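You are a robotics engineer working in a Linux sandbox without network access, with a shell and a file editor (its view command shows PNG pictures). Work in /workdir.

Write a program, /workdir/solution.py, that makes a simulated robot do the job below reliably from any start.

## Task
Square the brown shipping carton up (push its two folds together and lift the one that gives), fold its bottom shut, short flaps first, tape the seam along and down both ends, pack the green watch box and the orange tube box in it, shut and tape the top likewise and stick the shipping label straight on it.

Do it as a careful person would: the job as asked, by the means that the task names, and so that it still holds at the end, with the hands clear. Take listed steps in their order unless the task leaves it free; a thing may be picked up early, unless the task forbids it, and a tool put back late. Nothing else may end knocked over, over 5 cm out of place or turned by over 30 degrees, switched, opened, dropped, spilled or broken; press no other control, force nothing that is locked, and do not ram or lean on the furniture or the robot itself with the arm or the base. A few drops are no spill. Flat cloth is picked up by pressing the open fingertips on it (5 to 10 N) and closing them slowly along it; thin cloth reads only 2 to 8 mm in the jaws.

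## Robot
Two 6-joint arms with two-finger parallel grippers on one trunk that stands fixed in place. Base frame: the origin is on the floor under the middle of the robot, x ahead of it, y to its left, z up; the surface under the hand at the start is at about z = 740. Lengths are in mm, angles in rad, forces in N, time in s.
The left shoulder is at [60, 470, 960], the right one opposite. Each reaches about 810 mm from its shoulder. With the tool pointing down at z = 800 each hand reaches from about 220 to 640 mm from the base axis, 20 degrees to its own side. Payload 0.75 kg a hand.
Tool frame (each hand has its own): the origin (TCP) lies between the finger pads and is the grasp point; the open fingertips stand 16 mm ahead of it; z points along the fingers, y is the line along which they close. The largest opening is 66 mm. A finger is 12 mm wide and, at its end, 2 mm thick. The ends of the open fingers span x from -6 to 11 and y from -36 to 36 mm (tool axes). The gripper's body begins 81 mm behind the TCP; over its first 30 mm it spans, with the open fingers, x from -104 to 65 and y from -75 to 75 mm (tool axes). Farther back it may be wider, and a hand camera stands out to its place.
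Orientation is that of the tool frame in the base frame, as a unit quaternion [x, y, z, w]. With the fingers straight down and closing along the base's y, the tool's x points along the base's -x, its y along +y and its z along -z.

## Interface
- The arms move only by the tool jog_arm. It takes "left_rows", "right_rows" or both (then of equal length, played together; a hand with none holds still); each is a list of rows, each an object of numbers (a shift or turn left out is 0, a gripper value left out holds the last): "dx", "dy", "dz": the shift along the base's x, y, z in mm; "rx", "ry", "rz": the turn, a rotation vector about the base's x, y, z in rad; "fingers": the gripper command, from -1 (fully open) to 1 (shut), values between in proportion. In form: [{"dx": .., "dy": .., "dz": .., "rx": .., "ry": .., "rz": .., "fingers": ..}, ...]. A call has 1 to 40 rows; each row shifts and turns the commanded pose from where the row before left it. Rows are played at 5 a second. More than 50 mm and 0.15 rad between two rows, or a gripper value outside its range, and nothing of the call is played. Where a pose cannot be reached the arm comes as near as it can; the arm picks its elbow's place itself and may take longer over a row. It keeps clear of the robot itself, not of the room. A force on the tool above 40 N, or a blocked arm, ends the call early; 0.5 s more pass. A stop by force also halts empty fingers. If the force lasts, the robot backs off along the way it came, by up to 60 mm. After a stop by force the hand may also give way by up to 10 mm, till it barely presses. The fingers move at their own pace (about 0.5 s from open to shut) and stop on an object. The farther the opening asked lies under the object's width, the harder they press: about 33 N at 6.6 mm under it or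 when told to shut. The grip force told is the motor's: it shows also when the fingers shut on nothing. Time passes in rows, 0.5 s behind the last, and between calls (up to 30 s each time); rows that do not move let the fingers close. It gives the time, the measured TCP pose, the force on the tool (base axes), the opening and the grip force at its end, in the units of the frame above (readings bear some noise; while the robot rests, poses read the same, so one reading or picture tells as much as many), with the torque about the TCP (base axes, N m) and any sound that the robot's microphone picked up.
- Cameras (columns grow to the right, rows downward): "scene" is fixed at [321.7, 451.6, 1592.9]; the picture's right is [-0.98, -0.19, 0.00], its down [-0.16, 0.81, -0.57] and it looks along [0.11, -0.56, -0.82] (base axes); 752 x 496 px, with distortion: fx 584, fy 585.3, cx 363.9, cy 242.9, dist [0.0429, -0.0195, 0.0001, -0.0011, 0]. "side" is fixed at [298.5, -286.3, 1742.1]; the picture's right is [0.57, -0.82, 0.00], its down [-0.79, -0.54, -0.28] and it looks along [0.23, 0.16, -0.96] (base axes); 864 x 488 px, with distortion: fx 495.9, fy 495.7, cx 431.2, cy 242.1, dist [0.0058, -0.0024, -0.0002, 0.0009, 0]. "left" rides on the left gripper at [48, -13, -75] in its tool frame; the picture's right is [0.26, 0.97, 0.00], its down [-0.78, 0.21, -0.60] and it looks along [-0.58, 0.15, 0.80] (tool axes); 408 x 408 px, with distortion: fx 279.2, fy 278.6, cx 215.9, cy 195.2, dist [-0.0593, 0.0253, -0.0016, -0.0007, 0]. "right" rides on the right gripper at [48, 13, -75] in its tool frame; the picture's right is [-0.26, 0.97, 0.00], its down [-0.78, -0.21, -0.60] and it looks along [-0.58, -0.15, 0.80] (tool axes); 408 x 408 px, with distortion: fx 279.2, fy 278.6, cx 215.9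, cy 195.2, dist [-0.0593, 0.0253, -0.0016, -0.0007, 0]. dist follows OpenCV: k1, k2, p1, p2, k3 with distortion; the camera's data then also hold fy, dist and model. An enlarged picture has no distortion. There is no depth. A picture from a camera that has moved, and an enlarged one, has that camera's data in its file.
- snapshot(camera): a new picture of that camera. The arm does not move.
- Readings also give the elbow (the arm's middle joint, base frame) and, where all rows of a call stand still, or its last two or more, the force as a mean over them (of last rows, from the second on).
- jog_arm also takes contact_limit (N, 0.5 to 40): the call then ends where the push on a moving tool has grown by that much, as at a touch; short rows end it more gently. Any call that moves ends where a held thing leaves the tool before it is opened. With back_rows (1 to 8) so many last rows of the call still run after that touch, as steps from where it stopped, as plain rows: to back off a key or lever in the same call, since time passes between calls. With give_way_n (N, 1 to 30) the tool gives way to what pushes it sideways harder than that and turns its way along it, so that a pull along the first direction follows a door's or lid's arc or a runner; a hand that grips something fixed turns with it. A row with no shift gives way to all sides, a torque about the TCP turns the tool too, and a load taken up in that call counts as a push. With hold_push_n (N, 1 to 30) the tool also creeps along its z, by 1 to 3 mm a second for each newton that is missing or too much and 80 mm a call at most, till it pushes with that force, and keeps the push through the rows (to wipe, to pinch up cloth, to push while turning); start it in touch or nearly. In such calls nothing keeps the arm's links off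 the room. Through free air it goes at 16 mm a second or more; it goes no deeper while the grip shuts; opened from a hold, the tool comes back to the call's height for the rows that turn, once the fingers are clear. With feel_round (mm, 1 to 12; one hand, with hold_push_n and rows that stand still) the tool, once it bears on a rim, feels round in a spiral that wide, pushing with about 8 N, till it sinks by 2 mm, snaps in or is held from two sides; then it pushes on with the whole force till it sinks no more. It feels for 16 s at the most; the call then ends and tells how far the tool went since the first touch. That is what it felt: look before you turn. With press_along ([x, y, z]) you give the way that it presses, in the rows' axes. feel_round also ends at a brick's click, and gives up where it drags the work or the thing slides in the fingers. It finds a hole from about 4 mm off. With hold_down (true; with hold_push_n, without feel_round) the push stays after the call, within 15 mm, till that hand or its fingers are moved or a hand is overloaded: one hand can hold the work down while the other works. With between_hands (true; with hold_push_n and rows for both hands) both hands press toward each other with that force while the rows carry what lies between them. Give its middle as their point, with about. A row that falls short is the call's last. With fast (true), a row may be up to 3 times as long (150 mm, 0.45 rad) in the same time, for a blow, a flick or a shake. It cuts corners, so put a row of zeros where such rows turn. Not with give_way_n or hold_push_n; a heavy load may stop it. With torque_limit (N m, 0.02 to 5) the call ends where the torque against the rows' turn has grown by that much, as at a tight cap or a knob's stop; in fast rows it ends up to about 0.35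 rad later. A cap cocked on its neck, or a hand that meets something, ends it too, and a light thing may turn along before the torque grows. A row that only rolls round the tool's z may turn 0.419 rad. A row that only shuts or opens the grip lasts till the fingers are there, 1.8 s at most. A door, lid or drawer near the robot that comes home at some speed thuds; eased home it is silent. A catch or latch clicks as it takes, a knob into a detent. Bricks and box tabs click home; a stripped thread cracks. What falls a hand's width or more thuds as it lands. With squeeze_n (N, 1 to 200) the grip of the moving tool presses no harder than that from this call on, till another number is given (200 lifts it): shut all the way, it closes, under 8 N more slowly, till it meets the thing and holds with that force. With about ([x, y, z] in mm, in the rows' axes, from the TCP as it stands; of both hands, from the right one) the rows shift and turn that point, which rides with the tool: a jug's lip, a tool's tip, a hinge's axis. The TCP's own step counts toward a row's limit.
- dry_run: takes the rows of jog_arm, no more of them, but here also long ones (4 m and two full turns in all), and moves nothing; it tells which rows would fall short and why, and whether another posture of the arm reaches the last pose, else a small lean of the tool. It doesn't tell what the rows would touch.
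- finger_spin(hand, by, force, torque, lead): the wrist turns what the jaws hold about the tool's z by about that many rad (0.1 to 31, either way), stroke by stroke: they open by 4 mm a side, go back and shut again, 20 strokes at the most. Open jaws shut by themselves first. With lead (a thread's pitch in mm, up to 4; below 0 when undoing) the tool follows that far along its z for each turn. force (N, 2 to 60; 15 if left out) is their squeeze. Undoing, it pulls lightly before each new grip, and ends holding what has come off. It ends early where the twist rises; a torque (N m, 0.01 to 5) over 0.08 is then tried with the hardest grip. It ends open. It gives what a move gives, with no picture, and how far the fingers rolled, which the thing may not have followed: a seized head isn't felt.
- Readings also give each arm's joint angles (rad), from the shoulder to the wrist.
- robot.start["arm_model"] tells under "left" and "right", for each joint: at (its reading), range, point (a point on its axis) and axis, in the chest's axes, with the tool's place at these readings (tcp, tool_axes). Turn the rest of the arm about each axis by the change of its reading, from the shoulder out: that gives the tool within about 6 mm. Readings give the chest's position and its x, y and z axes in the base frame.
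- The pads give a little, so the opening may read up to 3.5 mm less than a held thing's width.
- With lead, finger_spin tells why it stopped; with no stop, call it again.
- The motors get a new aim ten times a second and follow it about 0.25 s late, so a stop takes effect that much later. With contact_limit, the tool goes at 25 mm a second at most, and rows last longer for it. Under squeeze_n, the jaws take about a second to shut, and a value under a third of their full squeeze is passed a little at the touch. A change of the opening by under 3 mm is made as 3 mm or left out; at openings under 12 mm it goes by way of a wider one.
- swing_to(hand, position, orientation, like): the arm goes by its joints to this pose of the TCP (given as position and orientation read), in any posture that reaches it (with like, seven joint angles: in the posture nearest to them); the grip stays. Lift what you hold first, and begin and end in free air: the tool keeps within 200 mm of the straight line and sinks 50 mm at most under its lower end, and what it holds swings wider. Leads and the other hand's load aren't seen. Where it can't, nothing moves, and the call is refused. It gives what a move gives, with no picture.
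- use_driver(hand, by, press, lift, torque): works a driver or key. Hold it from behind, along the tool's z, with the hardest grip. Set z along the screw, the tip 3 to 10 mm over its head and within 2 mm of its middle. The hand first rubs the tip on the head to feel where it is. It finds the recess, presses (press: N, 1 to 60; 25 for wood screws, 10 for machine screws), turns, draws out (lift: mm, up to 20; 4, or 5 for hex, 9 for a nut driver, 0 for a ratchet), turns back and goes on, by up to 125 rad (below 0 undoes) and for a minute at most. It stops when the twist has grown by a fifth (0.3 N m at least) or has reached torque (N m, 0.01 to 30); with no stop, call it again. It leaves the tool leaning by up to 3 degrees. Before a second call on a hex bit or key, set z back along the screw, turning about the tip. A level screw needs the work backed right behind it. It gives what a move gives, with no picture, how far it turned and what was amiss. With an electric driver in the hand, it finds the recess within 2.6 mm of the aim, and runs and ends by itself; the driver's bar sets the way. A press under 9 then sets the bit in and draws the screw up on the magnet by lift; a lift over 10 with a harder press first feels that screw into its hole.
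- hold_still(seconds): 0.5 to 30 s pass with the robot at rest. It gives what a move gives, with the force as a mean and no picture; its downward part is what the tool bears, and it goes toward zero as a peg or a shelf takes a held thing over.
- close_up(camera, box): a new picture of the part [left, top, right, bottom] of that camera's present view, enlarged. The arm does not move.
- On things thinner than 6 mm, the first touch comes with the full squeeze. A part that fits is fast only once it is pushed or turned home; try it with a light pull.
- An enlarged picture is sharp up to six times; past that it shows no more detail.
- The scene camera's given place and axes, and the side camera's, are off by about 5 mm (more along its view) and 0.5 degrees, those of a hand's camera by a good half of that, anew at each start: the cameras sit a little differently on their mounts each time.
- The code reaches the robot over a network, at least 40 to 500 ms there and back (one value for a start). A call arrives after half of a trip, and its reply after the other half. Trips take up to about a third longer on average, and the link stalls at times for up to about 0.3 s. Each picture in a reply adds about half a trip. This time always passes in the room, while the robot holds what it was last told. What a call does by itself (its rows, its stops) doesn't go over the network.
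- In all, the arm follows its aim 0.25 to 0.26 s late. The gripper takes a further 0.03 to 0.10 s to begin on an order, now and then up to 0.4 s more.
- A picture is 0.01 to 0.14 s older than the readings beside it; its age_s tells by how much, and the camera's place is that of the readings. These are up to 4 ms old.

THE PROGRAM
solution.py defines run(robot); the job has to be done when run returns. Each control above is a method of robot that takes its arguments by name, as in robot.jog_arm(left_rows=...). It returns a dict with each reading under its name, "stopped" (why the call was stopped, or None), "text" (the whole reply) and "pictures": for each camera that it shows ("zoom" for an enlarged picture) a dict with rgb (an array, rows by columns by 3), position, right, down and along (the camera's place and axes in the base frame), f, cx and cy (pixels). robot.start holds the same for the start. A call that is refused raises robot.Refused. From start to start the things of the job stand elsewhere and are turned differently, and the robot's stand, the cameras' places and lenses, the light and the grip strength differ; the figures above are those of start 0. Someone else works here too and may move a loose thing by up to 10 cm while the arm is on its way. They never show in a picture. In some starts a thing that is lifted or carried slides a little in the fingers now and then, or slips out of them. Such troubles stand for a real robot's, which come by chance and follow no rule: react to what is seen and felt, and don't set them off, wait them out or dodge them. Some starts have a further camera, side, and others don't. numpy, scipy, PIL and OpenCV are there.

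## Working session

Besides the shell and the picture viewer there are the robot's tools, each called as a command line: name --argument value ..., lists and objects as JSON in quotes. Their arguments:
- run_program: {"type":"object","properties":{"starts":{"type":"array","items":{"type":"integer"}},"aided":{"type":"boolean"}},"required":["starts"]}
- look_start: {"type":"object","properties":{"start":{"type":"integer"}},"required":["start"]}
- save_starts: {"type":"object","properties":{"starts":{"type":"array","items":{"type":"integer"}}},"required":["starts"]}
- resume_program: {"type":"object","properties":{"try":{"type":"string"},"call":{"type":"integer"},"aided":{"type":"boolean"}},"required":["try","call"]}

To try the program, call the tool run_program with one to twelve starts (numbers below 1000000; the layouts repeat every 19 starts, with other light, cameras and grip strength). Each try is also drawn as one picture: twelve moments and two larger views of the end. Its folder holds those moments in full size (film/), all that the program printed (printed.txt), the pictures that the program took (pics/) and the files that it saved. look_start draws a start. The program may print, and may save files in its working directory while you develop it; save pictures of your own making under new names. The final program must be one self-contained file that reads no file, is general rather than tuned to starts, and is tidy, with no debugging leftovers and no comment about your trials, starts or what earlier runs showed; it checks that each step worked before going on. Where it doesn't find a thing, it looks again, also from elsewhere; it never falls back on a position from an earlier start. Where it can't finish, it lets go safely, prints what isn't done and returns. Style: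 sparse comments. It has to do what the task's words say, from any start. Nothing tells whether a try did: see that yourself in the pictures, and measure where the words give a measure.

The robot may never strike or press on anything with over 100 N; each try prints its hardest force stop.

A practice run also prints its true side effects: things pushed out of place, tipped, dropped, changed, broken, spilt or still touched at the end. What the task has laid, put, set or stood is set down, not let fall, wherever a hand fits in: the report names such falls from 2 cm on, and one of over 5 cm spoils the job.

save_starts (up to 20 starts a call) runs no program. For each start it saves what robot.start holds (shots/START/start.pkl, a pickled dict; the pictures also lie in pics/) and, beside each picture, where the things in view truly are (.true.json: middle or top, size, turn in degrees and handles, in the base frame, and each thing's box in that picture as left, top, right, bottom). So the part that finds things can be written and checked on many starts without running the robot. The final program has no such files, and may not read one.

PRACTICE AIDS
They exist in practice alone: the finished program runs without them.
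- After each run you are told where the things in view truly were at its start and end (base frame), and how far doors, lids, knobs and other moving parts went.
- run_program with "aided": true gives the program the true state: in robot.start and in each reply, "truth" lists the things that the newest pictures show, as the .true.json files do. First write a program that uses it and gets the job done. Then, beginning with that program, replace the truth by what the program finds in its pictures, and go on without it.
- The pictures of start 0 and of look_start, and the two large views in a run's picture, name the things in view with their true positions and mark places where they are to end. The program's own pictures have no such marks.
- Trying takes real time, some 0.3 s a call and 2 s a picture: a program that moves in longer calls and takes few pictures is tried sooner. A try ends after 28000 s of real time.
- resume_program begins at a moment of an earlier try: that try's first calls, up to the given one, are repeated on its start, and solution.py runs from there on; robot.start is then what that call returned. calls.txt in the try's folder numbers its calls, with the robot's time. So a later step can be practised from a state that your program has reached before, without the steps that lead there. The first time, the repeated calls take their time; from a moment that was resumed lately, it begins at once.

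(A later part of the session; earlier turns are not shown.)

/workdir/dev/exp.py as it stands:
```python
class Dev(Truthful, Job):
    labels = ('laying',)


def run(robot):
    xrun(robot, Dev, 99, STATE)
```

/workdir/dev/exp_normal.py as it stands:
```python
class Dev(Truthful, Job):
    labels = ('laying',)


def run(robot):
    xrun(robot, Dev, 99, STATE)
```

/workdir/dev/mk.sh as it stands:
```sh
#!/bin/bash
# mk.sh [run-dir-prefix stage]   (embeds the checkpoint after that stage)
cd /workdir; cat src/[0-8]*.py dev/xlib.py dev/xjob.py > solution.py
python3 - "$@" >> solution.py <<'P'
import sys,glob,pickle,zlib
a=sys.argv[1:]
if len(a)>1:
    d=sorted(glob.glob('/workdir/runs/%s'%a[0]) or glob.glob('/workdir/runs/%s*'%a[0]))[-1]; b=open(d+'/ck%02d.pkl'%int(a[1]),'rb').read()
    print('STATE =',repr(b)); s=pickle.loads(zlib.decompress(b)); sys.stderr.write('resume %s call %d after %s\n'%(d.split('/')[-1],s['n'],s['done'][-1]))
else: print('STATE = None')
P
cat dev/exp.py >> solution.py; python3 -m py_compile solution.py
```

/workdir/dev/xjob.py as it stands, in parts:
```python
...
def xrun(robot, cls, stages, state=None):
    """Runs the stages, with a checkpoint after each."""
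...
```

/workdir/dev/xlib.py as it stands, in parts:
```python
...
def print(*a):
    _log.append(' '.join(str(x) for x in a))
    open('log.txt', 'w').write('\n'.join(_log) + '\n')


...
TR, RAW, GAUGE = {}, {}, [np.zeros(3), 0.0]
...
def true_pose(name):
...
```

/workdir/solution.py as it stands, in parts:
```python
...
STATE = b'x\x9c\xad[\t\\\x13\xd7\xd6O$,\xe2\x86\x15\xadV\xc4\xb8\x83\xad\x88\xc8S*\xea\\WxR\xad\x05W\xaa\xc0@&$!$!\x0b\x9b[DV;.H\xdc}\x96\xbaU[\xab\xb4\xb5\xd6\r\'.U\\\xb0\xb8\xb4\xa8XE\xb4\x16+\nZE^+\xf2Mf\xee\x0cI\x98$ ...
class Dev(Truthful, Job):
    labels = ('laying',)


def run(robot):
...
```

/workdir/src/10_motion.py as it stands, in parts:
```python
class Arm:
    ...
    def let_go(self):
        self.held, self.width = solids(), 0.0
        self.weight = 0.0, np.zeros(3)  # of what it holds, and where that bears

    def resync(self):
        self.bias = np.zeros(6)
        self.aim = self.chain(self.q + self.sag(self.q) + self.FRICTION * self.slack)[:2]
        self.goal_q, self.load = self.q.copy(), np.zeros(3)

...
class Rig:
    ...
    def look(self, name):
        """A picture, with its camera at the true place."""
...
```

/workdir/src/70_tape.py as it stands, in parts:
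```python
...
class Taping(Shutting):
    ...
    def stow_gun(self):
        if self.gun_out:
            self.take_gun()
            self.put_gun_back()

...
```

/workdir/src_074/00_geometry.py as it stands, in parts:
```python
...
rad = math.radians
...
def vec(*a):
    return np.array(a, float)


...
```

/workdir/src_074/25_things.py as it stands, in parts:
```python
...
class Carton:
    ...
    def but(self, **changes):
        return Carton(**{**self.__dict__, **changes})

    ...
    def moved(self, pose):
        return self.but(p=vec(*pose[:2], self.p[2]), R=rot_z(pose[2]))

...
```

```bash
cd /workdir; ls runs | tail -8; ls runs/078_start61 | head -30; dev/lg 078 "^== |TROUBLE|GAVE|VISION|TAPE|askew|force on|thud|match gun"; tail -40 runs/078_start61/calls.txt | cut -c1-150
```

```text
075_start62
075_start64
075_start65
075_start67
076_start0
077_start61
078_start61
079_start61
calls.txt
d029_carton.pkl
d030_carton.pkl
d031_carton.pkl
d032_carton.pkl
d033_gun.pkl
d034_gun.pkl
d035_carton.pkl
d036_carton.pkl
d037_carton.pkl
d038_carton.pkl
d039_carton.pkl
d040_carton.pkl
d041_carton.pkl
d042_carton.pkl
d043_carton.pkl
d044_carton.pkl
d045_carton.pkl
d046_carton.pkl
d047_carton.pkl
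d048_carton.pkl
d049_carton.pkl
d050_carton.pkl
d051_carton.pkl
d052_gun.pkl
d053_gun.pkl
d054_carton.pkl
d055_carton.pkl
d056_carton.pkl
d057_carton.pkl
#### 078_start61
== 4 fold the long flaps of the bottom and tape them t=336 calls 210 cpu 0
  match gun     [ 385 -648]   12 views 4 clear 0.66 shown 2.6 like 1.00 err [3 0] 0
  match gun     [ 386 -654]   19 views 4 clear 0.69 shown 1.0 like 1.00 err [ 4 -5] 7
TROUBLE the tape gun was held up
  NOTE heard: thud, thud / stopped in row 5 (right hand): the held thing left the tool; the commanded pose is now the measured one
TROUBLE something slipped out of the right hand
  match gun     [ 355 -681]    9 views 4 clear -0.12 shown 2.1 like -1.00 err [-208 -421] 106
  match gun     [ 533 -279]  -46 views 4 clear 0.41 shown 1.3 like 0.99 err [-30 -20] 51
TROUBLE the right hand was held up (out of reach)
  match gun     [ 532 -279]  -42 views 3 clear 0.47 shown 1.4 like 1.00 err [-31 -19] 56
TROUBLE the right hand was held up (out of reach)
  match gun     [ 535 -279]  -42 views 3 clear 0.47 shown 1.5 like 0.60 err [-28 -19] 55
TROUBLE the right hand was held up (out of reach)
  match gun     [ 532 -280]  -42 views 3 clear 0.44 shown 1.4 like 1.00 err [-31 -20] 56
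TROUBLE the right hand was held up (out of reach)
  match gun     [ 532 -279]  -41 views 3 clear 0.46 shown 1.4 like 1.00 err [-31 -19] 56
TROUBLE the right hand was held up (out of reach)
  match gun     [ 535 -276]  -48 views 3 clear 0.48 shown 1.4 like 0.98 err [-28 -17] 49
GAVE UP the right hand was held up (out of reach)
695 1127.0 s close_up
696 1127.2 s close_up
697 1128.3 s jog_arm
698 1129.5 s jog_arm
699 1130.3 s jog_arm
700 1131.1 s jog_arm
701 1132.0 s jog_arm
702 1132.8 s jog_arm
703 1133.6 s jog_arm
704 1134.4 s jog_arm
705 1135.3 s jog_arm
706 1136.1 s jog_arm
707 1136.9 s jog_arm
708 1137.7 s jog_arm
709 1138.5 s jog_arm
710 1139.4 s jog_arm
711 1140.6 s jog_arm
712 1143.8 s jog_arm
713 1145.9 s jog_arm
714 1148.7 s jog_arm
715 1148.8 s close_up
716 1149.0 s close_up
717 1149.3 s snapshot
718 1151.7 s jog_arm
719 1151.8 s close_up
720 1152.0 s close_up
721 1152.2 s snapshot
722 1155.5 s jog_arm
723 1156.9 s swing_to
724 1160.4 s jog_arm
725 1161.2 s jog_arm
726 1162.0 s jog_arm
727 1163.3 s jog_arm
728 1165.7 s jog_arm
729 1167.5 s jog_arm
730 1169.2 s jog_arm
731 1172.7 s jog_arm
732 1174.2 s swing_to
733 1178.4 s jog_arm
734 1182.3 s jog_arm
```

View /workdir/runs/079_start61/film.png

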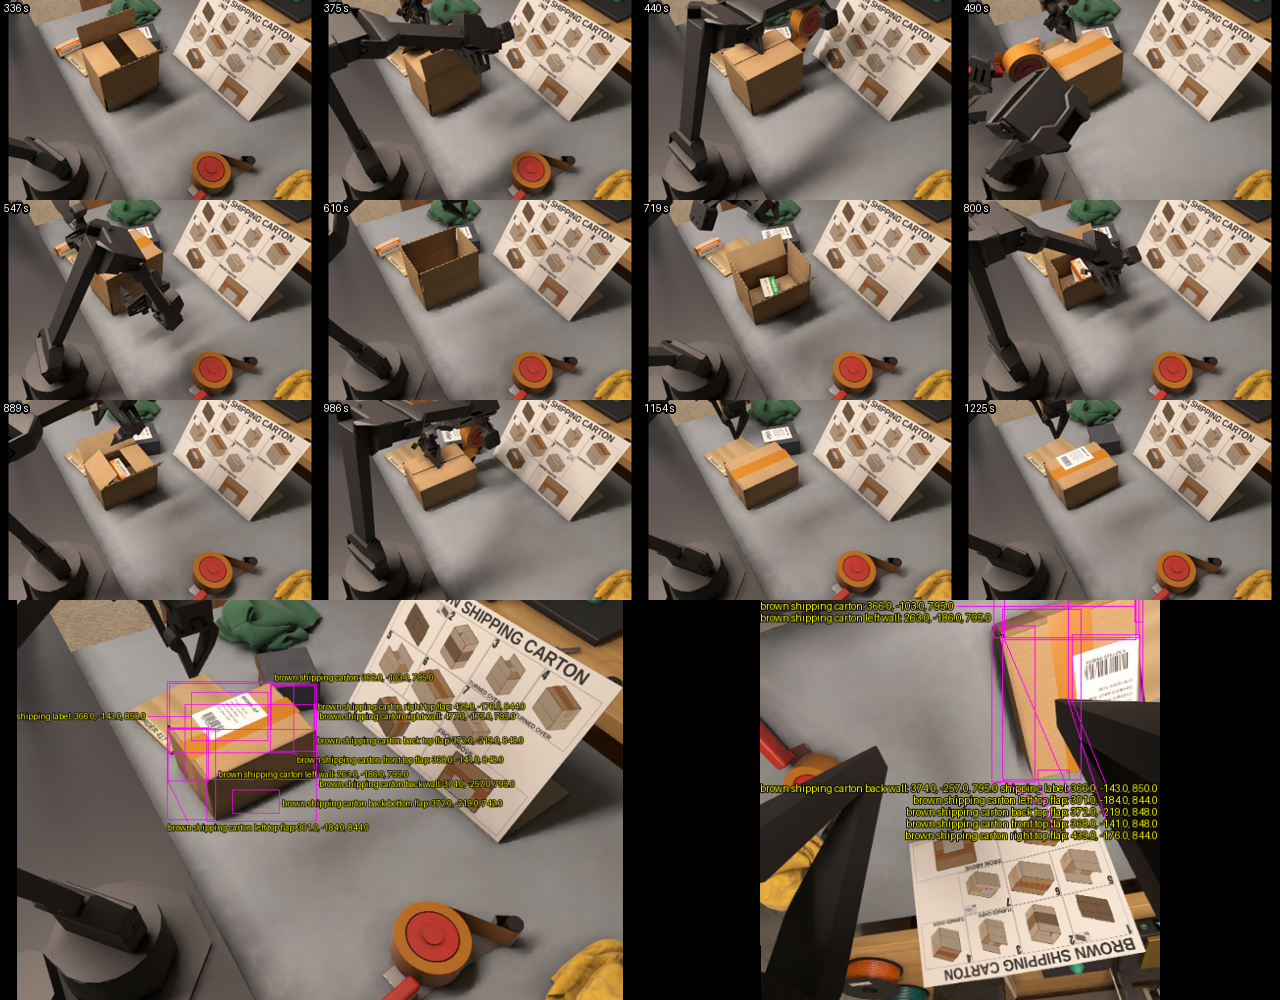

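```bash
cd /workdir; dev/lg 078 "" | grep -n -E "t=|TROUBLE|match gun" | sed -n 1,200p | awk 'NR>28 && NR<62' | cut -c1-170; awk '$2>480 && $2<560' runs/078_start61/calls.txt | tr '\n' ';' | cut -c1-1500; cat dev/xlib.py | head -60
```

```text
37:gun        t=426 L [  0 -10   2] [ 2 -1 12] op 0.0 22.2 [ 369 -206  922] yaw 5 tilt 0 skew -0 [90 88 90 90] [ 0  3  0 -1]
39:ready      t=439 L [  0 -10   2] [ 2 -8 17] R [145  -1 -63] [-1  0 -5] op 0.0 22.1 [ 369 -206  922] yaw 5 tilt 0 skew -0 [90 88 90 90] [ 0  3  0 -1]
41:116 -52 80 t=441 L [  0 -10   2] [ 1 -7 17] R [120   0 -56] [12  3 -4] op 0.0 22.6 [ 369 -206  922] yaw 5 tilt 0 skew -0 [90 88 90 90] [ 0  3  0 -1]
44:116 -36 78 t=443 L [  0 -10   2] [ 0 -6 17] R [118  -3 -38] [11  2 -3] op 0.0 22.6 [ 369 -205  922] yaw 5 tilt 0 skew -0 [90 88 90 90] [ 0  3  0 -1]
46:116 -20 75 t=444 L [  0 -10   2] [-1 -6 18] R [118  -4 -21] [ 9  2 -4] op 0.0 22.6 [ 369 -205  922] yaw 5 tilt 0 skew -0 [90 88 90 90] [ 0  3  0 -1]
49:116 -5 72  t=445 L [  0 -10   2] [-1 -4 17] R [118  -2  -4] [11  2 -3] op 0.0 22.6 [ 369 -205  922] yaw 5 tilt 0 skew -0 [90 88 90 90] [ 0  3  0 -1]
51:120 6 72   t=447 L [  0 -10   2] [ 1 -4 17] R [112  -3   8] [-3 -1 -3] op 0.0 22.8 [ 369 -205  922] yaw 5 tilt 0 skew -0 [90 88 90 90] [ 0  3  0 -1]
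53:119 16 72  t=448 L [  0 -10   2] [-1 -4 18] R [107  -5  17] [ 0 -1 -4] op 0.0 22.3 [ 369 -205  922] yaw 5 tilt 0 skew -0 [90 88 90 90] [ 0  3  0 -1]
55:110 16 72  t=449 L [  0 -10   2] [-2 -5 18] R [108  -5  18] [7 2 1] op 0.0 22.3 [ 369 -205  922] yaw 5 tilt 0 skew -0 [90 88 90 90] [ 0  3  0 -1]
57:110 20 72  t=450 L [  0 -10   2] [-1 -4 18] R [103  -5  18] [-1  0 -6] op 0.0 22.3 [ 369 -205  922] yaw 5 tilt 0 skew -0 [90 88 90 90] [ 0  3  0 -1]
60:108 11 72  t=451 L [  0 -10   2] [-1 -4 17] R [102  -1  16] [4 1 6] op 0.0 22.3 [ 369 -205  922] yaw 5 tilt 0 skew -0 [90 90 90 90] [ 0  3  0 -2]
63:70 11 72   t=453 L [  0 -10   2] [ 0 -3 18] R [72  2 16] [4 1 7] op 0.0 22.2 [ 369 -205  922] yaw 5 tilt 0 skew -0 [90 90 90 90] [ 0  3  0 -2]
65:aside      t=457 L [15 50  2] [ 2 -3 15] R [71  3 16] [3 1 6] op 0.0 22.2 [ 369 -205  922] yaw 5 tilt 0 skew -0 [90 90 90 90] [ 0  4  0 -2]
68:36 11 72   t=459 L [15 50  2] [ 3 -2 17] R [33 -2 16] [5 2 4] op 0.0 22.2 [ 369 -205  922] yaw 5 tilt 0 skew -0 [90 90 90 90] [ 0  4  0 -2]
71:2 11 72    t=461 L [15 50  2] [ 3 -2 16] R [ 0 -4 16] [3 0 3] op 0.0 22.2 [ 369 -204  922] yaw 5 tilt 0 skew -0 [90 90 90 90] [ 0  4  0 -2]
74:-32 11 72  t=463 L [14 50  2] [ 4 -2 16] R [-35  -4  16] [4 1 4] op 0.0 22.2 [ 369 -204  922] yaw 5 tilt 0 skew -0 [90 90 90 90] [ 0  4  0 -2]
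77:-66 11 72  t=465 L [14 50  2] [ 3 -1 16] R [-68  -4  16] [3 1 4] op 0.0 22.1 [ 369 -204  922] yaw 5 tilt 0 skew -0 [90 90 90 90] [ 0  4  0 -2]
80:-97 11 72  t=466 L [14 50  2] [ 3 -3 16] R [-100   -5   15] [3 2 3] op 0.0 22.1 [ 369 -204  922] yaw 5 tilt 0 skew -0 [90 90 90 90] [ 0  4  0 -2]
83:TROUBLE the tape gun was held up
84:trouble    t=470 L [14 50  2] [ 3 -2 15] R [-96  -5  39] [ 0  0 -2] op 0.0 22.1 [ 369 -204  922] yaw 5 tilt 0 skew -0 [90 90 90 90] [ 0  4  0 -2]
88:TROUBLE something slipped out of the right hand
89:trouble    t=479 L [14 51  3] [ 2 -2  1] op 0.0 0.0 [ 369 -206  922] yaw 5 tilt 0 skew -0 [90 90 90 90] [ 0  3  0 -1]
95:seen       t=508 R [-16 -99 133] [0 2 2] op 0.0 65.8 [ 369 -206  922] yaw 5 tilt 0 skew -0 [90 90 90 90] [ 0  2  0 -1]
99:squeezed   t=528 L [ -1  79 -22] [-3 12  2] R [  2 -79 -21] [ 4 -8 -3] op 65.8 65.8 [ 369 -207  922] yaw 6 tilt 0 skew -0 [90 90 90 90] [0 1 0 0]
100:over       t=530 L [ -1  79 -21] [ 3  3 -3] R [  2 -78 -21] [ 3 -6 -3] op 66.0 65.8 [ 369 -186  927] yaw -0 tilt 2 skew -0 [90 90 90 90] [ 0 -1  0  0]
101:down       t=531 L [  0  79 -21] [-1  7  2] R [  2 -78 -21] [ 1 -8  2] op 65.8 65.8 [ 370 -187  924] yaw -0 tilt 1 skew -0 [90 90 90 90] [ 0 -1  0  0]
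107:seen       t=558 R [ -47 -197  260] [-3 -1 -4] op 65.8 65.8 [ 370 -186  922] yaw -0 tilt 0 skew -0 [90 90 90 90] [ 0 -1  0  0]
111:fold 90 90 t=572 L [-6 19  6] [ 1 -1  1] R [ 21 -22   5] [1 0 2] op 0.0 0.0 [ 370 -186  922] yaw -0 tilt 0 skew -0 [90 90 90 90] [ 0 -1  0  0]
112:fold 90 90 t=573 L [-6 19  6] [1 0 1] R [ 21 -22   5] [ 1 -1  2] op 0.0 0.0 [ 370 -186  922] yaw -0 tilt 0 skew -0 [90 90 90 90] [ 0 -1  0  0]
113:fold 90 90 t=573 L [-6 19  5] [ 0 -1  2] R [ 20 -22   5] [0 0 0] op 0.0 0.0 [ 370 -186  922] yaw -0 tilt 0 skew -0 [90 90 90 90] [ 0 -1  0  0]
114:fold 90 90 t=574 L [-6 19  5] [0 0 1] R [ 20 -23   5] [0 0 1] op 0.0 0.0 [ 370 -186  922] yaw -0 tilt 0 skew -0 [90 90 90 90] [ 0 -1  0  0]
115:fold 90 90 t=575 L [-6 19  5] [ 2 -1  1] R [ 20 -23   4] [ 0 -1  1] op 0.0 0.0 [ 370 -186  922] yaw -0 tilt 0 skew -0 [90 90 90 90] [ 0 -1  0  0]
116:fold 90 90 t=576 L [-6 19  4] [ 0 -1  3] R [ 20 -23   4] [1 0 1] op 0.0 0.0 [ 370 -186  922] yaw -0 tilt 0 skew -0 [90 90 90 90] [ 0 -1  0  0]
305 481.6 s jog_arm;306 483.2 s jog_arm;307 486.9 s jog_arm;308 487.9 s jog_arm;309 489.4 s swing_to;310 492.2 s jog_arm;311 493.8 s jog_arm;312 493.9 s close_up;313 494.1 s close_up;314 494.4 s snapshot;315 501.3 s jog_arm;316 501.4 s close_up;317 501.6 s close_up;318 501.9 s snapshot;319 508.3 s jog_arm;320 508.4 s close_up;321 508.7 s close_up;322 508.9 s snapshot;323 517.0 s jog_arm;324 522.0 s jog_arm;325 522.2 s close_up;326 522.4 s snapshot;327 522.6 s snapshot;328 523.6 s jog_arm;329 524.5 s jog_arm;330 525.3 s jog_arm;331 526.7 s jog_arm;332 528.1 s jog_arm;333 529.6 s jog_arm;334 531.0 s jog_arm;335 532.4 s jog_arm;336 533.9 s jog_arm;337 540.7 s jog_arm;338 544.5 s jog_arm;339 544.6 s close_up;340 544.9 s close_up;341 545.1 s snapshot;342 552.1 s jog_arm;343 552.2 s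 close_up;344 552.4 s close_up;345 552.6 s snapshot;346 558.3 s jog_arm;347 558.4 s close_up;348 558.6 s close_up;349 558.9 s snapshot;


import pickle, time, zlib
np.set_printoptions(precision=2, suppress=True, linewidth=200)
_log = []


def print(*a):
    _log.append(' '.join(str(x) for x in a))
    open('log.txt', 'w').write('\n'.join(_log) + '\n')


JOBS = []
TR, RAW, GAUGE = {}, {}, [np.zeros(3), 0.0]
_heard = Rig.heard


def gauged(t):
    R = rot_z(GAUGE[1]); t = dict(t)
    for k in ('centre', 'pivot'):
        if k in t: t[k] = R @ vec(*t[k]) + GAUGE[0]
    if 'handles' in t: t['handles'] = [R @ vec(*h) + GAUGE[0] for h in t['handles']]
    if 'axis' in t: t['axis'] = R @ vec(*t['axis'])
    if 'yaw' in t: t['yaw'] = t['yaw'] + math.degrees(GAUGE[1])
    return t


def heard(self, r):
    for t in (r.get('truth') or []):
        n = t['name'].replace('brown shipping ', ''); RAW[n] = t; TR[n] = gauged(t)
    for k, n in NAMES.items():
        job = JOBS and JOBS[0]
        if job and k in job.things and k in job.poses and n in TR and any(t['name'] == n for t in r.get('truth') or []):
            d = true_pose(k)[:2] - job.poses[k][:2]
            if norm(d) > 14 and (k, tuple(np.round(d / 10))) not in JOBS:
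                JOBS.append((k, tuple(np.round(d / 10)))); print('  MOVED', k, np.round(d), 'yaw', round(TR[n]['yaw']), 'tilt', TR[n].get('tilt'), 'z', TR[n]['centre'][2], 't=%.0f' % self.last['time_s'])
    if 'left_position' in r:
        self.last = r
        self.calls = getattr(self, 'calls', 0) + 1
        extra = [l for l in r['text'].split('\n') if not l.startswith(('left_', 'right_', 'chest', 'time_s', 'left joints', 'right joints', 'truth', 'stops so far'))]
        if any(extra) and self.calls > 1:
            print('  NOTE', ' / '.join(extra)[:200])
    return _heard(self, r)


Rig.heard = heard


def show(rig, arm, tag=''):
    p, R = arm.pose
    print(tag, arm.name[0], 't=%.0f' % rig.last['time_s'], p, 'lag', arm.goal[0] - p, 'a%.1f' % np.degrees(norm(unrot(R @ arm.goal[1].T))), 'F', arm.force, 'op', arm.opening)


def true_flat():
    if 'carton' not in TR:
        a = rad(TR['carton left wall']['yaw']) if 0 else math.atan2(*(TR['carton back wall']['centre'] - TR['carton left wall']['centre'])[1::-1])
        return vec(*(TR['carton left wall']['centre'][:2] + 105 * rot_z(a)[:2, 0]), a)
    c = TR['carton']; a = rad(c['yaw'])
    return vec(c['centre'][0] + 75 * math.cos(a), c['centre'][1] + 75 * math.sin(a), a)
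```

```bash
cd /workdir; cat src/10_motion.py
```

```text
class Arm:
    """One arm. Poses are true ones: the readings corrected by err, which the cameras find."""
    UPPER, FORE, HAND = vec(59.55, 0, 300), 300.0, 199.8
    LOW = vec(-3.05, -1.81, 0.035, -3.05, -1.83, -3.05)
    HIGH = vec(3.05, 1.22, 3.10, 3.05, 2.19, 3.05)
    STIFF = vec(80, 480, 400, 65, 85, 15) * 1000  # N mm a rad
    FRICTION = vec(1.7, 10.5, 5, 2.7, 3.3, 2) / 1000

    def __init__(self, name, start):
        self.name = name
        self.side = side = 1 if name == 'left' else -1
        self.shoulder = np.array(start['chest position']) + vec(60, 470 * side, 0)
        self.sign = vec(-side, 1, 1, -side, 1, -side)
        self.err = np.zeros(17)  # joint offsets, base shift, base tilt, camera shift, camera turn
        self.slack = np.zeros(6)
        self.tip = np.zeros(3)  # the point of the tool that presses
        self.let_go()
        self.read(start)
        self.resync()
        if name in start.get('pictures', {}):
            self.lens = Camera(start['pictures'][name])
            p, R = self.chain(self.q)[:2]
            self.mount = R.T @ (self.lens.pos - p), R.T @ self.lens.R

    def read(self, reply):
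        n = self.name
        q = np.array(reply[n + '_joint angles'])[[0, 1, 3, 4, 5, 6]]
        self.q = self.joints(np.array(reply[n + '_position']), Rotation.from_quat(reply[n + '_orientation']).as_matrix(), q)[0]
        if abs(self.q - q).max() > 0.02:
            self.q = q
        self.force = np.array(reply[n + '_force'])
        self.opening, self.squeeze = reply[n + '_opening'], reply[n + '_grip_force']

    def take(self, parts):
        """From now on the hand carries these solids, given in its own frame."""
        self.held, self.width = parts, self.opening

    def let_go(self):
        self.held, self.width = solids(), 0.0
        self.weight = 0.0, np.zeros(3)  # of what it holds, and where that bears

    def resync(self):
        self.bias = np.zeros(6)
        self.aim = self.chain(self.q + self.sag(self.q) + self.FRICTION * self.slack)[:2]
        self.goal_q, self.load = self.q.copy(), np.zeros(3)

    def chain(self, q):
        a = q * self.sign
        R = rot_z(a[0]) @ rot_y(a[1])
        elbow = self.shoulder + R @ self.UPPER
        R = R @ rot_y(a[2])
        wrist = elbow + R[:, 2] * self.FORE
        R = R @ rot_z(a[3]) @ rot_y(a[4]) @ rot_z(a[5])
        return wrist + R[:, 2] * self.HAND, R, elbow, wrist

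    def sag(self, q):
        p, R, elbow, wrist = self.chain(q)
        out = rot_z(q[0] * self.sign[0])[:, 0]
        hand = p + R @ vec(-15, 0, -100) - wrist
        moment = np.cross(hand, -Z) @ unit(wrist - elbow) * self.sign[3]
        return vec(0, -4 - 0.029 * (wrist - self.shoulder) @ out,
                   5.7 - 0.047 * (wrist - elbow) @ out - 0.033 * hand @ out, -0.067 * moment, 0, 0) / 1000

    def jacobian(self, q, tip):
        points = [p + R @ tip for p, R, _, _ in map(self.chain, q + np.vstack([np.zeros(6), 1e-4 * np.eye(6)]))]
        return (np.array(points[1:]) - points[0]).T / 1e-4

    def joints(self, p, R, near):
        """Joint angles for a pose, nearest to near, and the room left to their limits (rad)."""
        d = p - R[:, 2] * self.HAND - self.shoulder
        upper, slant = norm(self.UPPER), math.atan2(self.UPPER[0], self.UPPER[2])
        c = (d @ d - upper ** 2 - self.FORE ** 2) / (2 * upper * self.FORE)
        bend = math.acos(min(1, max(-1, c)))
        a0 = math.atan2(d[1], d[0])
        a1 = math.atan2(math.hypot(d[0], d[1]), d[2]) - slant
        a1 -= math.atan2(self.FORE * math.sin(bend), upper + self.FORE * math.cos(bend))
        M = (rot_z(a0) @ rot_y(a1 + bend + slant)).T @ R
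        both = [self.sign * vec(a0, a1, bend + slant, math.atan2(s * M[1, 2], s * M[0, 2]),
                                s * math.acos(min(1, max(-1, M[2, 2]))), math.atan2(s * M[2, 1], -s * M[2, 0]))
                for s in (1, -1)]
        q = min((near + wrap(q - near) for q in both), key=lambda q: abs(q - near).sum() + 2 * (q[4] * near[4] < 0))
        return q, min((q - self.LOW).min(), (self.HIGH - q).min(), 2 * (1 - c))

    def place(self, q, err=None):
        e = self.err if err is None else err
        p, R = self.chain(q + e[:6])[:2]
        B = rot([e[9], e[10], 0])
        return B @ (p - self.shoulder) + self.shoulder + e[6:9], B @ R

    def solve(self, p, R, near=None):
        e = self.err
        B = rot([e[9], e[10], 0]).T
        near = self.goal_q if near is None else near
        q, room = self.joints(B @ (p - self.shoulder - e[6:9]) + self.shoulder, B @ R, near + e[:6])
        q = q - e[:6]
        return q, min(room, (q - self.LOW).min(), (self.HIGH - q).min())

    def reaching(self, q, P, tip=np.zeros(3)):
        """The posture with this point of the tool at P and the wrist's joints as they are."""
        q = q.copy()
        for _ in range(6):
            p, R = self.place(q)
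            q[:3] += np.linalg.solve(self.jacobian(q, tip)[:, :3], P - p - R @ tip)
        return q

    def trace(self, poses, q):
        """Follows the poses from posture q: the least room to a limit or to a straight wrist (rad), and the last posture."""
        least = 1.0
        for (p0, R0), (p1, R1) in zip(poses[:1] + poses, poses):
            r = unrot(R1 @ R0.T)
            n = math.ceil(max(norm(p1 - p0) / 60, norm(r) / 0.25, 0.5))
            for t in np.arange(1, n + 1) / n:
                q, room = self.solve(p0 + t * (p1 - p0), rot(t * r) @ R0, q)
                least = min(least, room, abs(q[4] + self.err[4]) - 0.25, abs(q[4]) - 0.2)
        return least, q

    def postures(self, poses):
        """The two postures in which these poses can be begun, each with its room."""
        q = self.solve(*poses[0], vec(0, 0.3, 1.3, 0, 1.2, 0))[0]
        other = self.solve(*poses[0], np.r_[q[:3], wrap(q[3] + math.pi), -q[4], wrap(q[5] + math.pi)])[0]
        return [(q, self.trace(poses, q)[0]) for q in (q, other)]

    def posture(self, poses):
        return max(self.postures(poses), key=lambda t: min(t[1], 0.12) - 0.04 * (t[0][4] < 0))

    def camera(self, q, err=None):
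        e = self.err if err is None else err
        p, R = self.place(q, e)
        return p + R @ (self.mount[0] + e[11:14]), R @ rot(e[14:17]) @ self.mount[1]

    @property
    def pose(self):
        return self.place(self.q)

    @property
    def goal(self):
        return self.place(self.goal_q)

    @property
    def point(self):
        return self.pose[0] + self.pose[1] @ self.tip

    @property
    def lag(self):
        return self.goal[0] + self.goal[1] @ self.tip - self.point

    def more(self, axes=np.eye(3), most=20):
        """The load that would make up the tip's present lag along these axes."""
        A = np.atleast_2d(axes)
        J = self.jacobian(self.q, self.tip)
        f = self.load + A.T @ A @ np.linalg.inv(J / self.STIFF @ J.T + 0.2 * np.eye(3)) @ A.T @ A @ self.lag
        along = A.T @ A @ f
        return f - along * max(0, 1 - most / max(norm(along), 1e-6))

    def lead(self, q, load):
        strain = sum(f @ self.jacobian(q, at) for f, at in ((load, self.tip), (self.weight[0] * Z, self.weight[1])) if f.any()) / self.STIFF
        return self.sag(q) + self.FRICTION * self.slack + strain

    def row(self, q, load):
        """The jog row that brings the joints to q, with their sag and friction made up for."""
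        self.slack = np.clip(self.slack + (q - self.goal_q) / 0.002, -1, 1)
        self.bias *= math.exp(-abs(q - self.goal_q).max() / 0.5)
        p, R = self.chain(q + self.lead(q, load) + self.bias)[:2]
        d, r = p - self.aim[0], unrot(R @ self.aim[1].T)
        k = min(1, 49 / max(norm(d), 1), 0.147 / max(norm(r), 0.01))
        self.aim = self.aim[0] + k * d, rot(k * r) @ self.aim[1]
        self.goal_q, self.load = q, load
        return dict(zip(('dx', 'dy', 'dz', 'rx', 'ry', 'rz'), map(float, k * np.r_[d, r])))


class Rig:
    def __init__(self, robot):
        self.robot = robot
        self.arms = {h: Arm(h, robot.start) for h in HANDS}
        self.left, self.right = self.arms['left'], self.arms['right']
        self.fixed = {n: Camera(p) for n, p in robot.start.get('pictures', {}).items() if n not in HANDS}
        self.fixed_err = {n: np.zeros(6) for n in self.fixed}
        self.sounds = []

    def heard(self, reply):
        self.sounds += [word for line in reply.get('text', '').split('\n') if line.startswith('heard') for word in re.findall('rip|snap', line)]
        if 'left_position' in reply:
            for arm in self.arms.values():
                arm.read(reply)
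        return reply

    def play(self, joints, grips=None, loads=None, ramp=3, **options):
        """joints: arm -> joint angles row by row; grips: arm -> gripper value; loads: arm -> force to press with."""
        n = max(map(len, joints.values()))
        share = np.minimum(1, np.arange(1, n + 1) / min(n, ramp))[:, None]
        loads = {arm: (loads or {}).get(arm, arm.load) for arm in joints}
        loads = {arm: f if np.ndim(f) == 2 else arm.load + share * (f - arm.load) for arm, f in loads.items()}
        for first in range(0, n, 40):
            rows = {}
            for arm, qs in joints.items():
                grip = np.broadcast_to((grips or {}).get(arm, np.nan), n)
                rows[arm.name + '_rows'] = [
                    dict(arm.row(qs[min(i, len(qs) - 1)], loads[arm][i]), **({} if np.isnan(grip[i]) else {'fingers': float(grip[i])}))
                    for i in range(first, min(n, first + 40))]
            reply = self.heard(self.robot.jog_arm(**rows, **options))
            why = reply['stopped'] or ('out of reach' if 'out of reach' in reply['text'] else None)
            if why:
                for arm in self.arms.values():
                    if arm in joints or 'now the measured' in why:
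                        arm.resync()
            self.check_loads()
            if why:
                return why
        return None

    def check_loads(self):
        for arm in self.arms.values():
            if arm.opening < 0.4 * arm.width - 0.3:
                arm.let_go()
                raise Trouble('something slipped out of the %s hand' % arm.name)

    def move(self, ways, grips=None, loads=None, step=30, turn=0.1, rest=0, **options):
        """ways: arm -> poses (p, R), joined by straight lines; the arms' lists run in step. A load is one force, or one a pose."""
        at, ends = {arm: arm.goal for arm in ways}, [0]
        joints = {arm: [arm.goal_q] for arm in ways}
        for i in range(max(map(len, ways.values()))):
            legs = {}
            for arm, way in ways.items():
                p, R = (old if new is None else new for old, new in zip(at[arm], way[min(i, len(way) - 1)]))
                legs[arm] = at[arm], p - at[arm][0], unrot(R @ at[arm][1].T)
                at[arm] = np.asarray(p, float), R
            n = max(math.ceil(max(norm(d) / step, norm(r) / turn, 0.01) - 1e-6) for _, d, r in legs.values())
            for arm, ((p, R), d, r) in legs.items():
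                for t in np.arange(1, n + 1) / n:
                    q, room = arm.solve(p + t * d, rot(t * r) @ R, joints[arm][-1])
                    if room < 0 and room < arm.solve(*arm.goal)[1] - 0.01:
                        raise Trouble('the %s hand cannot reach %s' % (arm.name, np.round(p + t * d)))
                    joints[arm].append(q)
            ends.append(ends[-1] + n)
        rows = np.arange(1, ends[-1] + rest + 1)
        loads = {arm: f if np.ndim(f) == 1 else np.column_stack([np.interp(rows, ends, c) for c in np.vstack([arm.load, f]).T])
                 for arm, f in (loads or {}).items()}
        return self.play({arm: qs[1:] + qs[-1:] * rest for arm, qs in joints.items()}, grips, loads, **options)

    def go(self, arm, p=None, R=None, grip=None, **options):
        return self.move({arm: [(p, R)]}, None if grip is None else {arm: grip}, **options)

    def shift(self, arm, d, **options):
        return self.go(arm, arm.goal[0] + d, **options)

    def sweep(self, arm, way, grip=None):
        """way: joint angles, joined by straight lines in joint space."""
        grips, joints, q0 = None if grip is None else {arm: grip}, [], arm.goal_q

        def towards(a, b):
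            fine = [arm.chain(a + (b - a) * t)[:2] for t in np.linspace(0, 1, 9)]
            n = max(max(norm(v[0] - u[0]) / 38, norm(unrot(v[1] @ u[1].T)) / 0.125) for u, v in zip(fine, fine[1:]))
            n = max(1, math.ceil(max(8 * n, abs(b - a).max() / 0.2)))
            return [a + (b - a) * t for t in np.arange(1, n + 1) / n]

        for q1 in way:
            if q0[4] * q1[4] < 0:
                straight = q0 + (q1 - q0) * q0[4] / (q0[4] - q1[4])
                bent = vec(0, 0, 0, 0, math.copysign(0.28, q0[4]), 0)
                why = self.play({arm: joints + towards(q0, straight + bent)}, grips) or self.swing(arm, straight - bent)
                if why:
                    return why
                joints, q0 = [], straight - bent
            joints += towards(q0, q1)
            q0 = q1
        return self.play({arm: joints}, grips)

    def swing(self, arm, q):
        """Goes to q by the joints: the only way through the straight wrist."""
        arm.slack = np.clip(arm.slack + (q - arm.goal_q) / 0.002, -1, 1)
        aimed = q + arm.lead(q, arm.load) + arm.bias
        p, R = arm.chain(aimed)[:2]
        try:
            reply = self.heard(self.robot.swing_to(hand=arm.name, position=p.tolist(), orientation=Rotation.from_matrix(R).as_quat().tolist(),
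                                                   like=np.insert(aimed, 2, 0).tolist()))
        except self.robot.Refused as why:
            raise Trouble('the %s wrist cannot swing over (%s)' % (arm.name, why))
        arm.aim, arm.goal_q = (p, R), q
        if reply['stopped']:
            arm.resync()
        self.check_loads()
        return reply['stopped']

    def settle(self, *arms, within=1.2, tries=3):
        """In free air: close in on the goal."""
        for _ in range(tries):
            off = [a for a in arms if norm(a.pose[0] - a.goal[0]) > within]
            if not off:
                break
            goals = {a: [a.goal_q] for a in off}
            for a in off:
                aimed = a.joints(*a.aim, a.q)[0]
                a.bias = aimed - a.q - a.lead(a.q, a.load)
                a.goal_q = a.q.copy()
            self.play(goals)

    def look(self, name):
        """A picture, with its camera at the true place."""
        cam = Camera(self.heard(self.robot.snapshot(camera=name))['pictures'][name])
        if name in HANDS:
            arm = self.arms[name]
            R = cam.R @ arm.mount[1].T
            cam.q = arm.joints(cam.pos - R @ arm.mount[0], R, arm.q)[0]
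            return cam.at(*arm.camera(cam.q))
        return self.corrected(name, cam)

    def corrected(self, name, cam, err=None):
        e, given = self.fixed_err[name] if err is None else err, getattr(cam, 'given', cam)
        cam = cam.at(given.pos + e[:3], rot(e[3:]) @ given.R)
        cam.given = given
        return cam

    def zoom(self, name, P, half):
        """An enlarged picture from a fixed camera of half mm around P."""
        cam = self.corrected(name, self.fixed[name])
        h, w = cam.rgb.shape[:2]
        s = min(half * cam.K[0, 0] / norm(P - cam.pos), h / 2)
        u, v = np.clip(cam.project(P), s, (w - s, h - s))
        box = [int(u - s), int(v - s), int(u + s), int(v + s)]
        return self.corrected(name, Camera(self.heard(self.robot.close_up(camera=name, box=box))['pictures']['zoom']))
```

```bash
cd /workdir; cat > dev/exp_slide.py <<'P'
class Dev(Truthful, Job):
    labels = ('laying',)
    primed = False

    def tape_shut(self):
        if not self.primed:
            self.primed = True
            for a in (self.left, self.right):
                a.let_go(); a.tip = np.zeros(3); a.resync()
            self.rig.look('scene')
            self.carton = self.carton.moved(vec(369, -206, rad(5))).but(upper=np.full(4, 90.))
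            self.gun_home, self.gun_out = vec(385, -648, rad(12)), True
            self.things.pop('gun', None)
            self.stow_gun()
            print('STOWED', self.poses['gun'], true_pose('gun'))
            self.rig.look('scene'); print(TR.get('red tape gun'))
            raise SystemExit
        super().tape_shut()

    def slide_gun(self, pose):
        print('  SLIDE', pose, true_pose('gun')); super().slide_gun(pose); print('  SLID', self.poses['gun'], true_pose('gun'))


def run(robot):
    try:
        xrun(robot, Dev, 99, STATE)
    except SystemExit:
        pass
P
cp dev/exp_slide.py dev/exp.py; dev/mk.sh 075_start61 3; cp dev/exp_normal.py dev/exp.py
```

```text
resume 075_start61 call 210 after fold the near short flap of the bottom
```

resume_program --try "078_start61" --call 322 --aided true

```text
start 61: the program crashed; ended at 509 s after 0 calls; force stops 0; side effects: none; picture: runs/080_start61/film.png
truly, at the start (base frame, mm): brown shipping carton middle [382.0, -276.0, 742.0], turned -83.0 degrees; green watch box middle [401.0, -6.0, 770.0], turned -123.0 degrees; brown shipping carton inside top [335.0, -282.0, 818.0], turned -83.0 degrees; orange tube box middle [261.0, 107.0, 764.0], turned 10.0 degrees; shipping label middle [517.0, -24.0, 815.0], turned -107.0 degrees; order board middle [336.0, 26.0, 744.0], turned -78.0 degrees; brown shipping carton back wall middle [399.0, -425.0, 751.0], turned to 178.0 degrees (shut 90.0, open 0.0); brown shipping carton back bottom flap middle [309.0, -436.0, 751.0], turned to 0.0 degrees (shut 90.0, open 0.0); brown shipping carton right wall middle [403.0, -455.0, 744.0], turned to 2.0 degrees (shut 90.0, open 0.0); brown shipping carton back top flap middle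 [490.0, -415.0, 751.0], turned to 0.0 degrees (shut 90.0, open 0.0); brown shipping carton left wall middle [379.0, -246.0, 748.0], turned to 2.0 degrees (shut 90.0, open 0.0); brown shipping carton right bottom flap middle [316.0, -465.0, 744.0], turned to -0.0 degrees (shut 90.0, open 0.0); brown shipping carton front bottom flap middle [291.0, -287.0, 742.0], turned to 0.0 degrees (shut 90.0, open 0.0); brown shipping carton left bottom flap middle [292.0, -257.0, 748.0], turned to 0.0 degrees (shut 90.0, open 0.0); brown shipping carton right top flap middle [490.0, -445.0, 744.0], turned to -0.0 degrees (shut 90.0, open 0.0); brown shipping carton front top flap middle [473.0, -266.0, 742.0], turned to 0.0 degrees (shut 90.0, open 0.0)
truly, at the end (base frame, mm): brown shipping carton middle [347.0, -120.0, 869.0], turned -173.0 degrees; green watch box middle [401.0, -6.0, 770.0], turned -123.0 degrees; brown shipping carton inside top [356.0, -196.0, 916.0], turned -173.0 degrees; orange tube box middle [261.0, 107.0, 764.0], turned 10.0 degrees; shipping label middle [517.0, -24.0, 815.0], turned -107.0 degrees; red tape gun middle [332.0, -520.0, 769.0], turned 56.0 degrees; brown shipping carton back wall middle [367.0, -272.0, 869.0], turned to 89.8 degrees (shut 90.0, open 0.0); brown shipping carton back bottom flap middle [362.0, -234.0, 922.0], turned to 90.3 degrees (shut 90.0, open 0.0); brown shipping carton back top flap middle [367.0, -273.0, 778.0], turned to -0.9 degrees (shut 90.0, open 0.0); brown shipping carton right bottom flap middle [289.0, -204.0, 918.0], turned to 90.0 degrees (shut 90.0, open 0.0); brown shipping carton right wall middle [251.0, -210.0, 869.0], turned to 90.2 degrees (shut 90.0, open 0.0); brown shipping carton right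 top flap middle [251.0, -209.0, 782.0], turned to -0.0 degrees (shut 90.0, open 0.0); brown shipping carton left bottom flap middle [425.0, -188.0, 918.0], turned to 90.0 degrees (shut 90.0, open 0.0); brown shipping carton front bottom flap middle [352.0, -158.0, 922.0], turned to 90.3 degrees (shut 90.0, open 0.0); brown shipping carton left wall middle [463.0, -183.0, 869.0], turned to 90.2 degrees (shut 90.0, open 0.0); brown shipping carton front top flap middle [347.0, -121.0, 778.0], turned to 1.6 degrees (shut 90.0, open 0.0)
truly, parts that move: brown shipping carton back wall turns from 90 (shut) to 0 (open) degrees: 178 at the start, 89.8 to 178 on the way, 89.8 at the end; brown shipping carton back bottom flap turns from 90 (shut) to 0 (open) degrees: 0 at the start, -42.2 to 90.3 on the way, 90.3 at the end; brown shipping carton right wall turns from 90 (shut) to 0 (open) degrees: 2 at the start, 2 to 90.2 on the way, 90.2 at the end; brown shipping carton back top flap turns from 90 (shut) to 0 (open) degrees: 0 at the start, -1.5 to 5.8 on the way, -0.9 at the end; brown shipping carton left wall turns from 90 (shut) to 0 (open) degrees: 2 at the start, 2 to 90.2 on the way, 90.2 at the end; brown shipping carton right bottom flap turns from 90 (shut) to 0 (open) degrees: -0 at the start, -0 to 90.2 on the way, 90 at the end; brown shipping carton front bottom flap turns from 90 (shut) to 0 (open) degrees: 0 at the start, -1.4 to 90.3 on the way, 90.3 at the end; brown shipping carton left bottom flap turns from 90 (shut) to 0 (open) degrees: 0 at the start, 0 to 90.2 on the way, 90 at the end
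Traceback (most recent call last):
  File "solution.py", line 2848, in run
    xrun(robot, Dev, 99, STATE)
    ~~~~^^^^^^^^^^^^^^^^^^^^^^^
  File "solution.py", line 2804, in xrun
    rig.heard(robot.start)
    ~~~~~~~~~^^^^^^^^^^^^^
  File "solution.py", line 2538, in heard
    JOBS.append((k, tuple(np.round(d / 10)))); print('  MOVED', k, np.round(d), 'yaw', round(TR[n]['yaw']), 'tilt', TR[n].get('tilt'), 'z', TR[n]['centre'][2], 't=%.0f' % self.last['time_s'])
                                                                                                                                                                           ^^^^^^^^^
AttributeError: 'Rig' object has no attribute 'last'
```

```bash
cd /workdir; dev/lg "" "" | cut -c1-220 | head -70
```

```text
#### 080_start61
  File "solution.py", line 2848, in run
    xrun(robot, Dev, 99, STATE)
    ~~~~^^^^^^^^^^^^^^^^^^^^^^^
  File "solution.py", line 2804, in xrun
    rig.heard(robot.start)
    ~~~~~~~~~^^^^^^^^^^^^^
  File "solution.py", line 2538, in heard
    JOBS.append((k, tuple(np.round(d / 10)))); print('  MOVED', k, np.round(d), 'yaw', round(TR[n]['yaw']), 'tilt', TR[n].get('tilt'), 'z', TR[n]['centre'][2], 't=%.0f' % self.last['time_s'])
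grep: /workdir/runs/080_start61/log.txt: No such file or directory
```

```bash
cd /workdir; sed -i "s/'t=%.0f' % self.last\['time_s'\])/'t=%.0f' % getattr(self, 'last', {}).get('time_s', 0))/" dev/xlib.py; sed -i "s/self.carton = self.carton.moved(vec(369, -206, rad(5)))/self.carton = self.carton.moved(vec(357, -196, rad(7)))/" dev/exp_slide.py; cp dev/exp_slide.py dev/exp.py; dev/mk.sh 075_start61 3; cp dev/exp_normal.py dev/exp.py
```

```text
resume 075_start61 call 210 after fold the near short flap of the bottom
```

resume_program --try "078_start61" --call 322 --aided true

```text
start 61: the program ran to its end; ended at 584 s after 44 calls; force stops 0; side effects: none; picture: runs/081_start61/film.png
truly, at the start (base frame, mm): brown shipping carton middle [382.0, -276.0, 742.0], turned -83.0 degrees; green watch box middle [401.0, -6.0, 770.0], turned -123.0 degrees; brown shipping carton inside top [335.0, -282.0, 818.0], turned -83.0 degrees; orange tube box middle [261.0, 107.0, 764.0], turned 10.0 degrees; shipping label middle [517.0, -24.0, 815.0], turned -107.0 degrees; order board middle [336.0, 26.0, 744.0], turned -78.0 degrees; brown shipping carton back wall middle [399.0, -425.0, 751.0], turned to 178.0 degrees (shut 90.0, open 0.0); brown shipping carton back bottom flap middle [309.0, -436.0, 751.0], turned to 0.0 degrees (shut 90.0, open 0.0); brown shipping carton right wall middle [403.0, -455.0, 744.0], turned to 2.0 degrees (shut 90.0, open 0.0); brown shipping carton back top flap middle [490.0, -415.0, 751.0], turned to 0.0 degrees (shut 90.0, open 0.0); brown shipping carton left wall middle [379.0, -246.0, 748.0], turned to 2.0 degrees (shut 90.0, open 0.0); brown shipping carton right bottom flap middle [316.0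, -465.0, 744.0], turned to -0.0 degrees (shut 90.0, open 0.0); brown shipping carton front bottom flap middle [291.0, -287.0, 742.0], turned to 0.0 degrees (shut 90.0, open 0.0); brown shipping carton left bottom flap middle [292.0, -257.0, 748.0], turned to 0.0 degrees (shut 90.0, open 0.0); brown shipping carton right top flap middle [490.0, -445.0, 744.0], turned to -0.0 degrees (shut 90.0, open 0.0); brown shipping carton front top flap middle [473.0, -266.0, 742.0], turned to 0.0 degrees (shut 90.0, open 0.0)
truly, at the end (base frame, mm): brown shipping carton middle [347.0, -120.0, 869.0], turned -173.0 degrees; green watch box middle [401.0, -6.0, 770.0], turned -123.0 degrees; brown shipping carton inside top [356.0, -196.0, 916.0], turned -173.0 degrees; orange tube box middle [261.0, 107.0, 764.0], turned 10.0 degrees; shipping label middle [517.0, -24.0, 815.0], turned -107.0 degrees; red tape gun middle [387.0, -651.0, 769.0], turned 11.0 degrees; yellow t-shirt middle [634.0, -850.0, 775.0], its own corners (two of the hem, then the upper outer ends) [[553.0, -845.0, 742.0], [629.0, -827.0, 741.0], [650.0, -948.0, 741.0], [573.0, -777.0, 743.0]], the middle of its top edge [726.0, -903.0, 742.0], 17% lying open; brown shipping carton back wall middle [367.0, -272.0, 869.0], turned to 89.8 degrees (shut 90.0, open 0.0); brown shipping carton back top flap middle [367.0, -273.0, 778.0], turned to -0.9 degrees (shut 90.0, open 0.0); brown shipping carton back bottom flap middle [362.0, -234.0, 922.0], turned to 90.3 degrees (shut 90.0, open 0.0)
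truly, parts that move: brown shipping carton back wall turns from 90 (shut) to 0 (open) degrees: 178 at the start, 89.8 to 178 on the way, 89.8 at the end; brown shipping carton back bottom flap turns from 90 (shut) to 0 (open) degrees: 0 at the start, 0 to 90.3 on the way, 90.3 at the end; brown shipping carton right wall turns from 90 (shut) to 0 (open) degrees: 2 at the start, 2 to 90.2 on the way, 90.2 at the end; brown shipping carton back top flap turns from 90 (shut) to 0 (open) degrees: 0 at the start, -0.9 to 0 on the way, -0.9 at the end; brown shipping carton left wall turns from 90 (shut) to 0 (open) degrees: 2 at the start, 2 to 90.2 on the way, 90.2 at the end; brown shipping carton right bottom flap turns from 90 (shut) to 0 (open) degrees: -0 at the start, -0 to 90 on the way, 90 at the end; brown shipping carton front bottom flap turns from 90 (shut) to 0 (open) degrees: 0 at the start, 0 to 90.3 on the way, 90.3 at the end; brown shipping carton left bottom flap turns from 90 (shut) to 0 (open) degrees: 0 at the start, 0 to 90 on the way, 90 at the end
```

```bash
cd /workdir; dev/lg "" "" | cut -c1-220 | head -70
```

```text
#### 081_start61
  MOVED gun [-56. 131.] yaw 56 tilt 0 z 769.0 t=0
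== 4 fold the long flaps of the bottom and tape them t=509 calls 210 cpu 0
  match gun     [ 353 -619]    1 views 3 clear -0.12 shown 1.9 like -0.86 err [  24 -102] -55
  match gun     [ 333 -516]   57 views 3 clear 0.64 shown 1.9 like 0.98 err [4 2] 1
  SLIDE [ 332.88 -515.62    0.99] [ 329.25 -517.43    0.97]
  choose right slide room 12.0 (0, -52, 85, 1) [-0.4   0.    2.36  0.03  0.75 -1.51]
  MOVED gun [120.  75.] yaw 1 tilt 1 z 771.0 t=536
  match gun     [ 454 -440]    2 views 3 clear 0.65 shown 2.9 like 0.91 err [2 1] 0
  SLID [ 453.62 -440.      0.03] [ 451.69 -441.13    0.03]
  match gun     [ 452 -440]    2 views 3 clear 0.66 shown 1.2 like 0.97 err [1 1] 0
gun        t=570 op 0.0 22.2 [ 356 -194  922] yaw 7 tilt 0 skew -0 [90 90 90 90] [ 0  1  0 -1]
      roller [ 187 -329   28] off in gun [-1 -7 -1] turn [-0.1  0.7 -1.6] T [-0.1  0.3  0. ]
gun down   t=578 op 0.0 22.2 [ 356 -194  922] yaw 7 tilt 0 skew -0 [90 90 90 90] [ 0  1  0 -1]
STOWED [ 385.   -648.      0.21] [ 383.5  -648.74    0.19]
{'name': 'red tape gun', 'centre': array([ 383.5 , -648.74,  769.  ]), 'size': [307.0, 125.0, 58.0], 'yaw': 10.672371722815178, 'tilt': 0, 'foot_top_z': [740.0, 798.0], 'handles': [array([ 295.3 , -683.24,  769.  ])]}
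```

```bash
cd /workdir; cp -r src src_081; dev/mk.sh; tail -8 solution.py
```

```text
    return job
STATE = None
class Dev(Truthful, Job):
    labels = ('laying',)


def run(robot):
    xrun(robot, Dev, 99, STATE)
```

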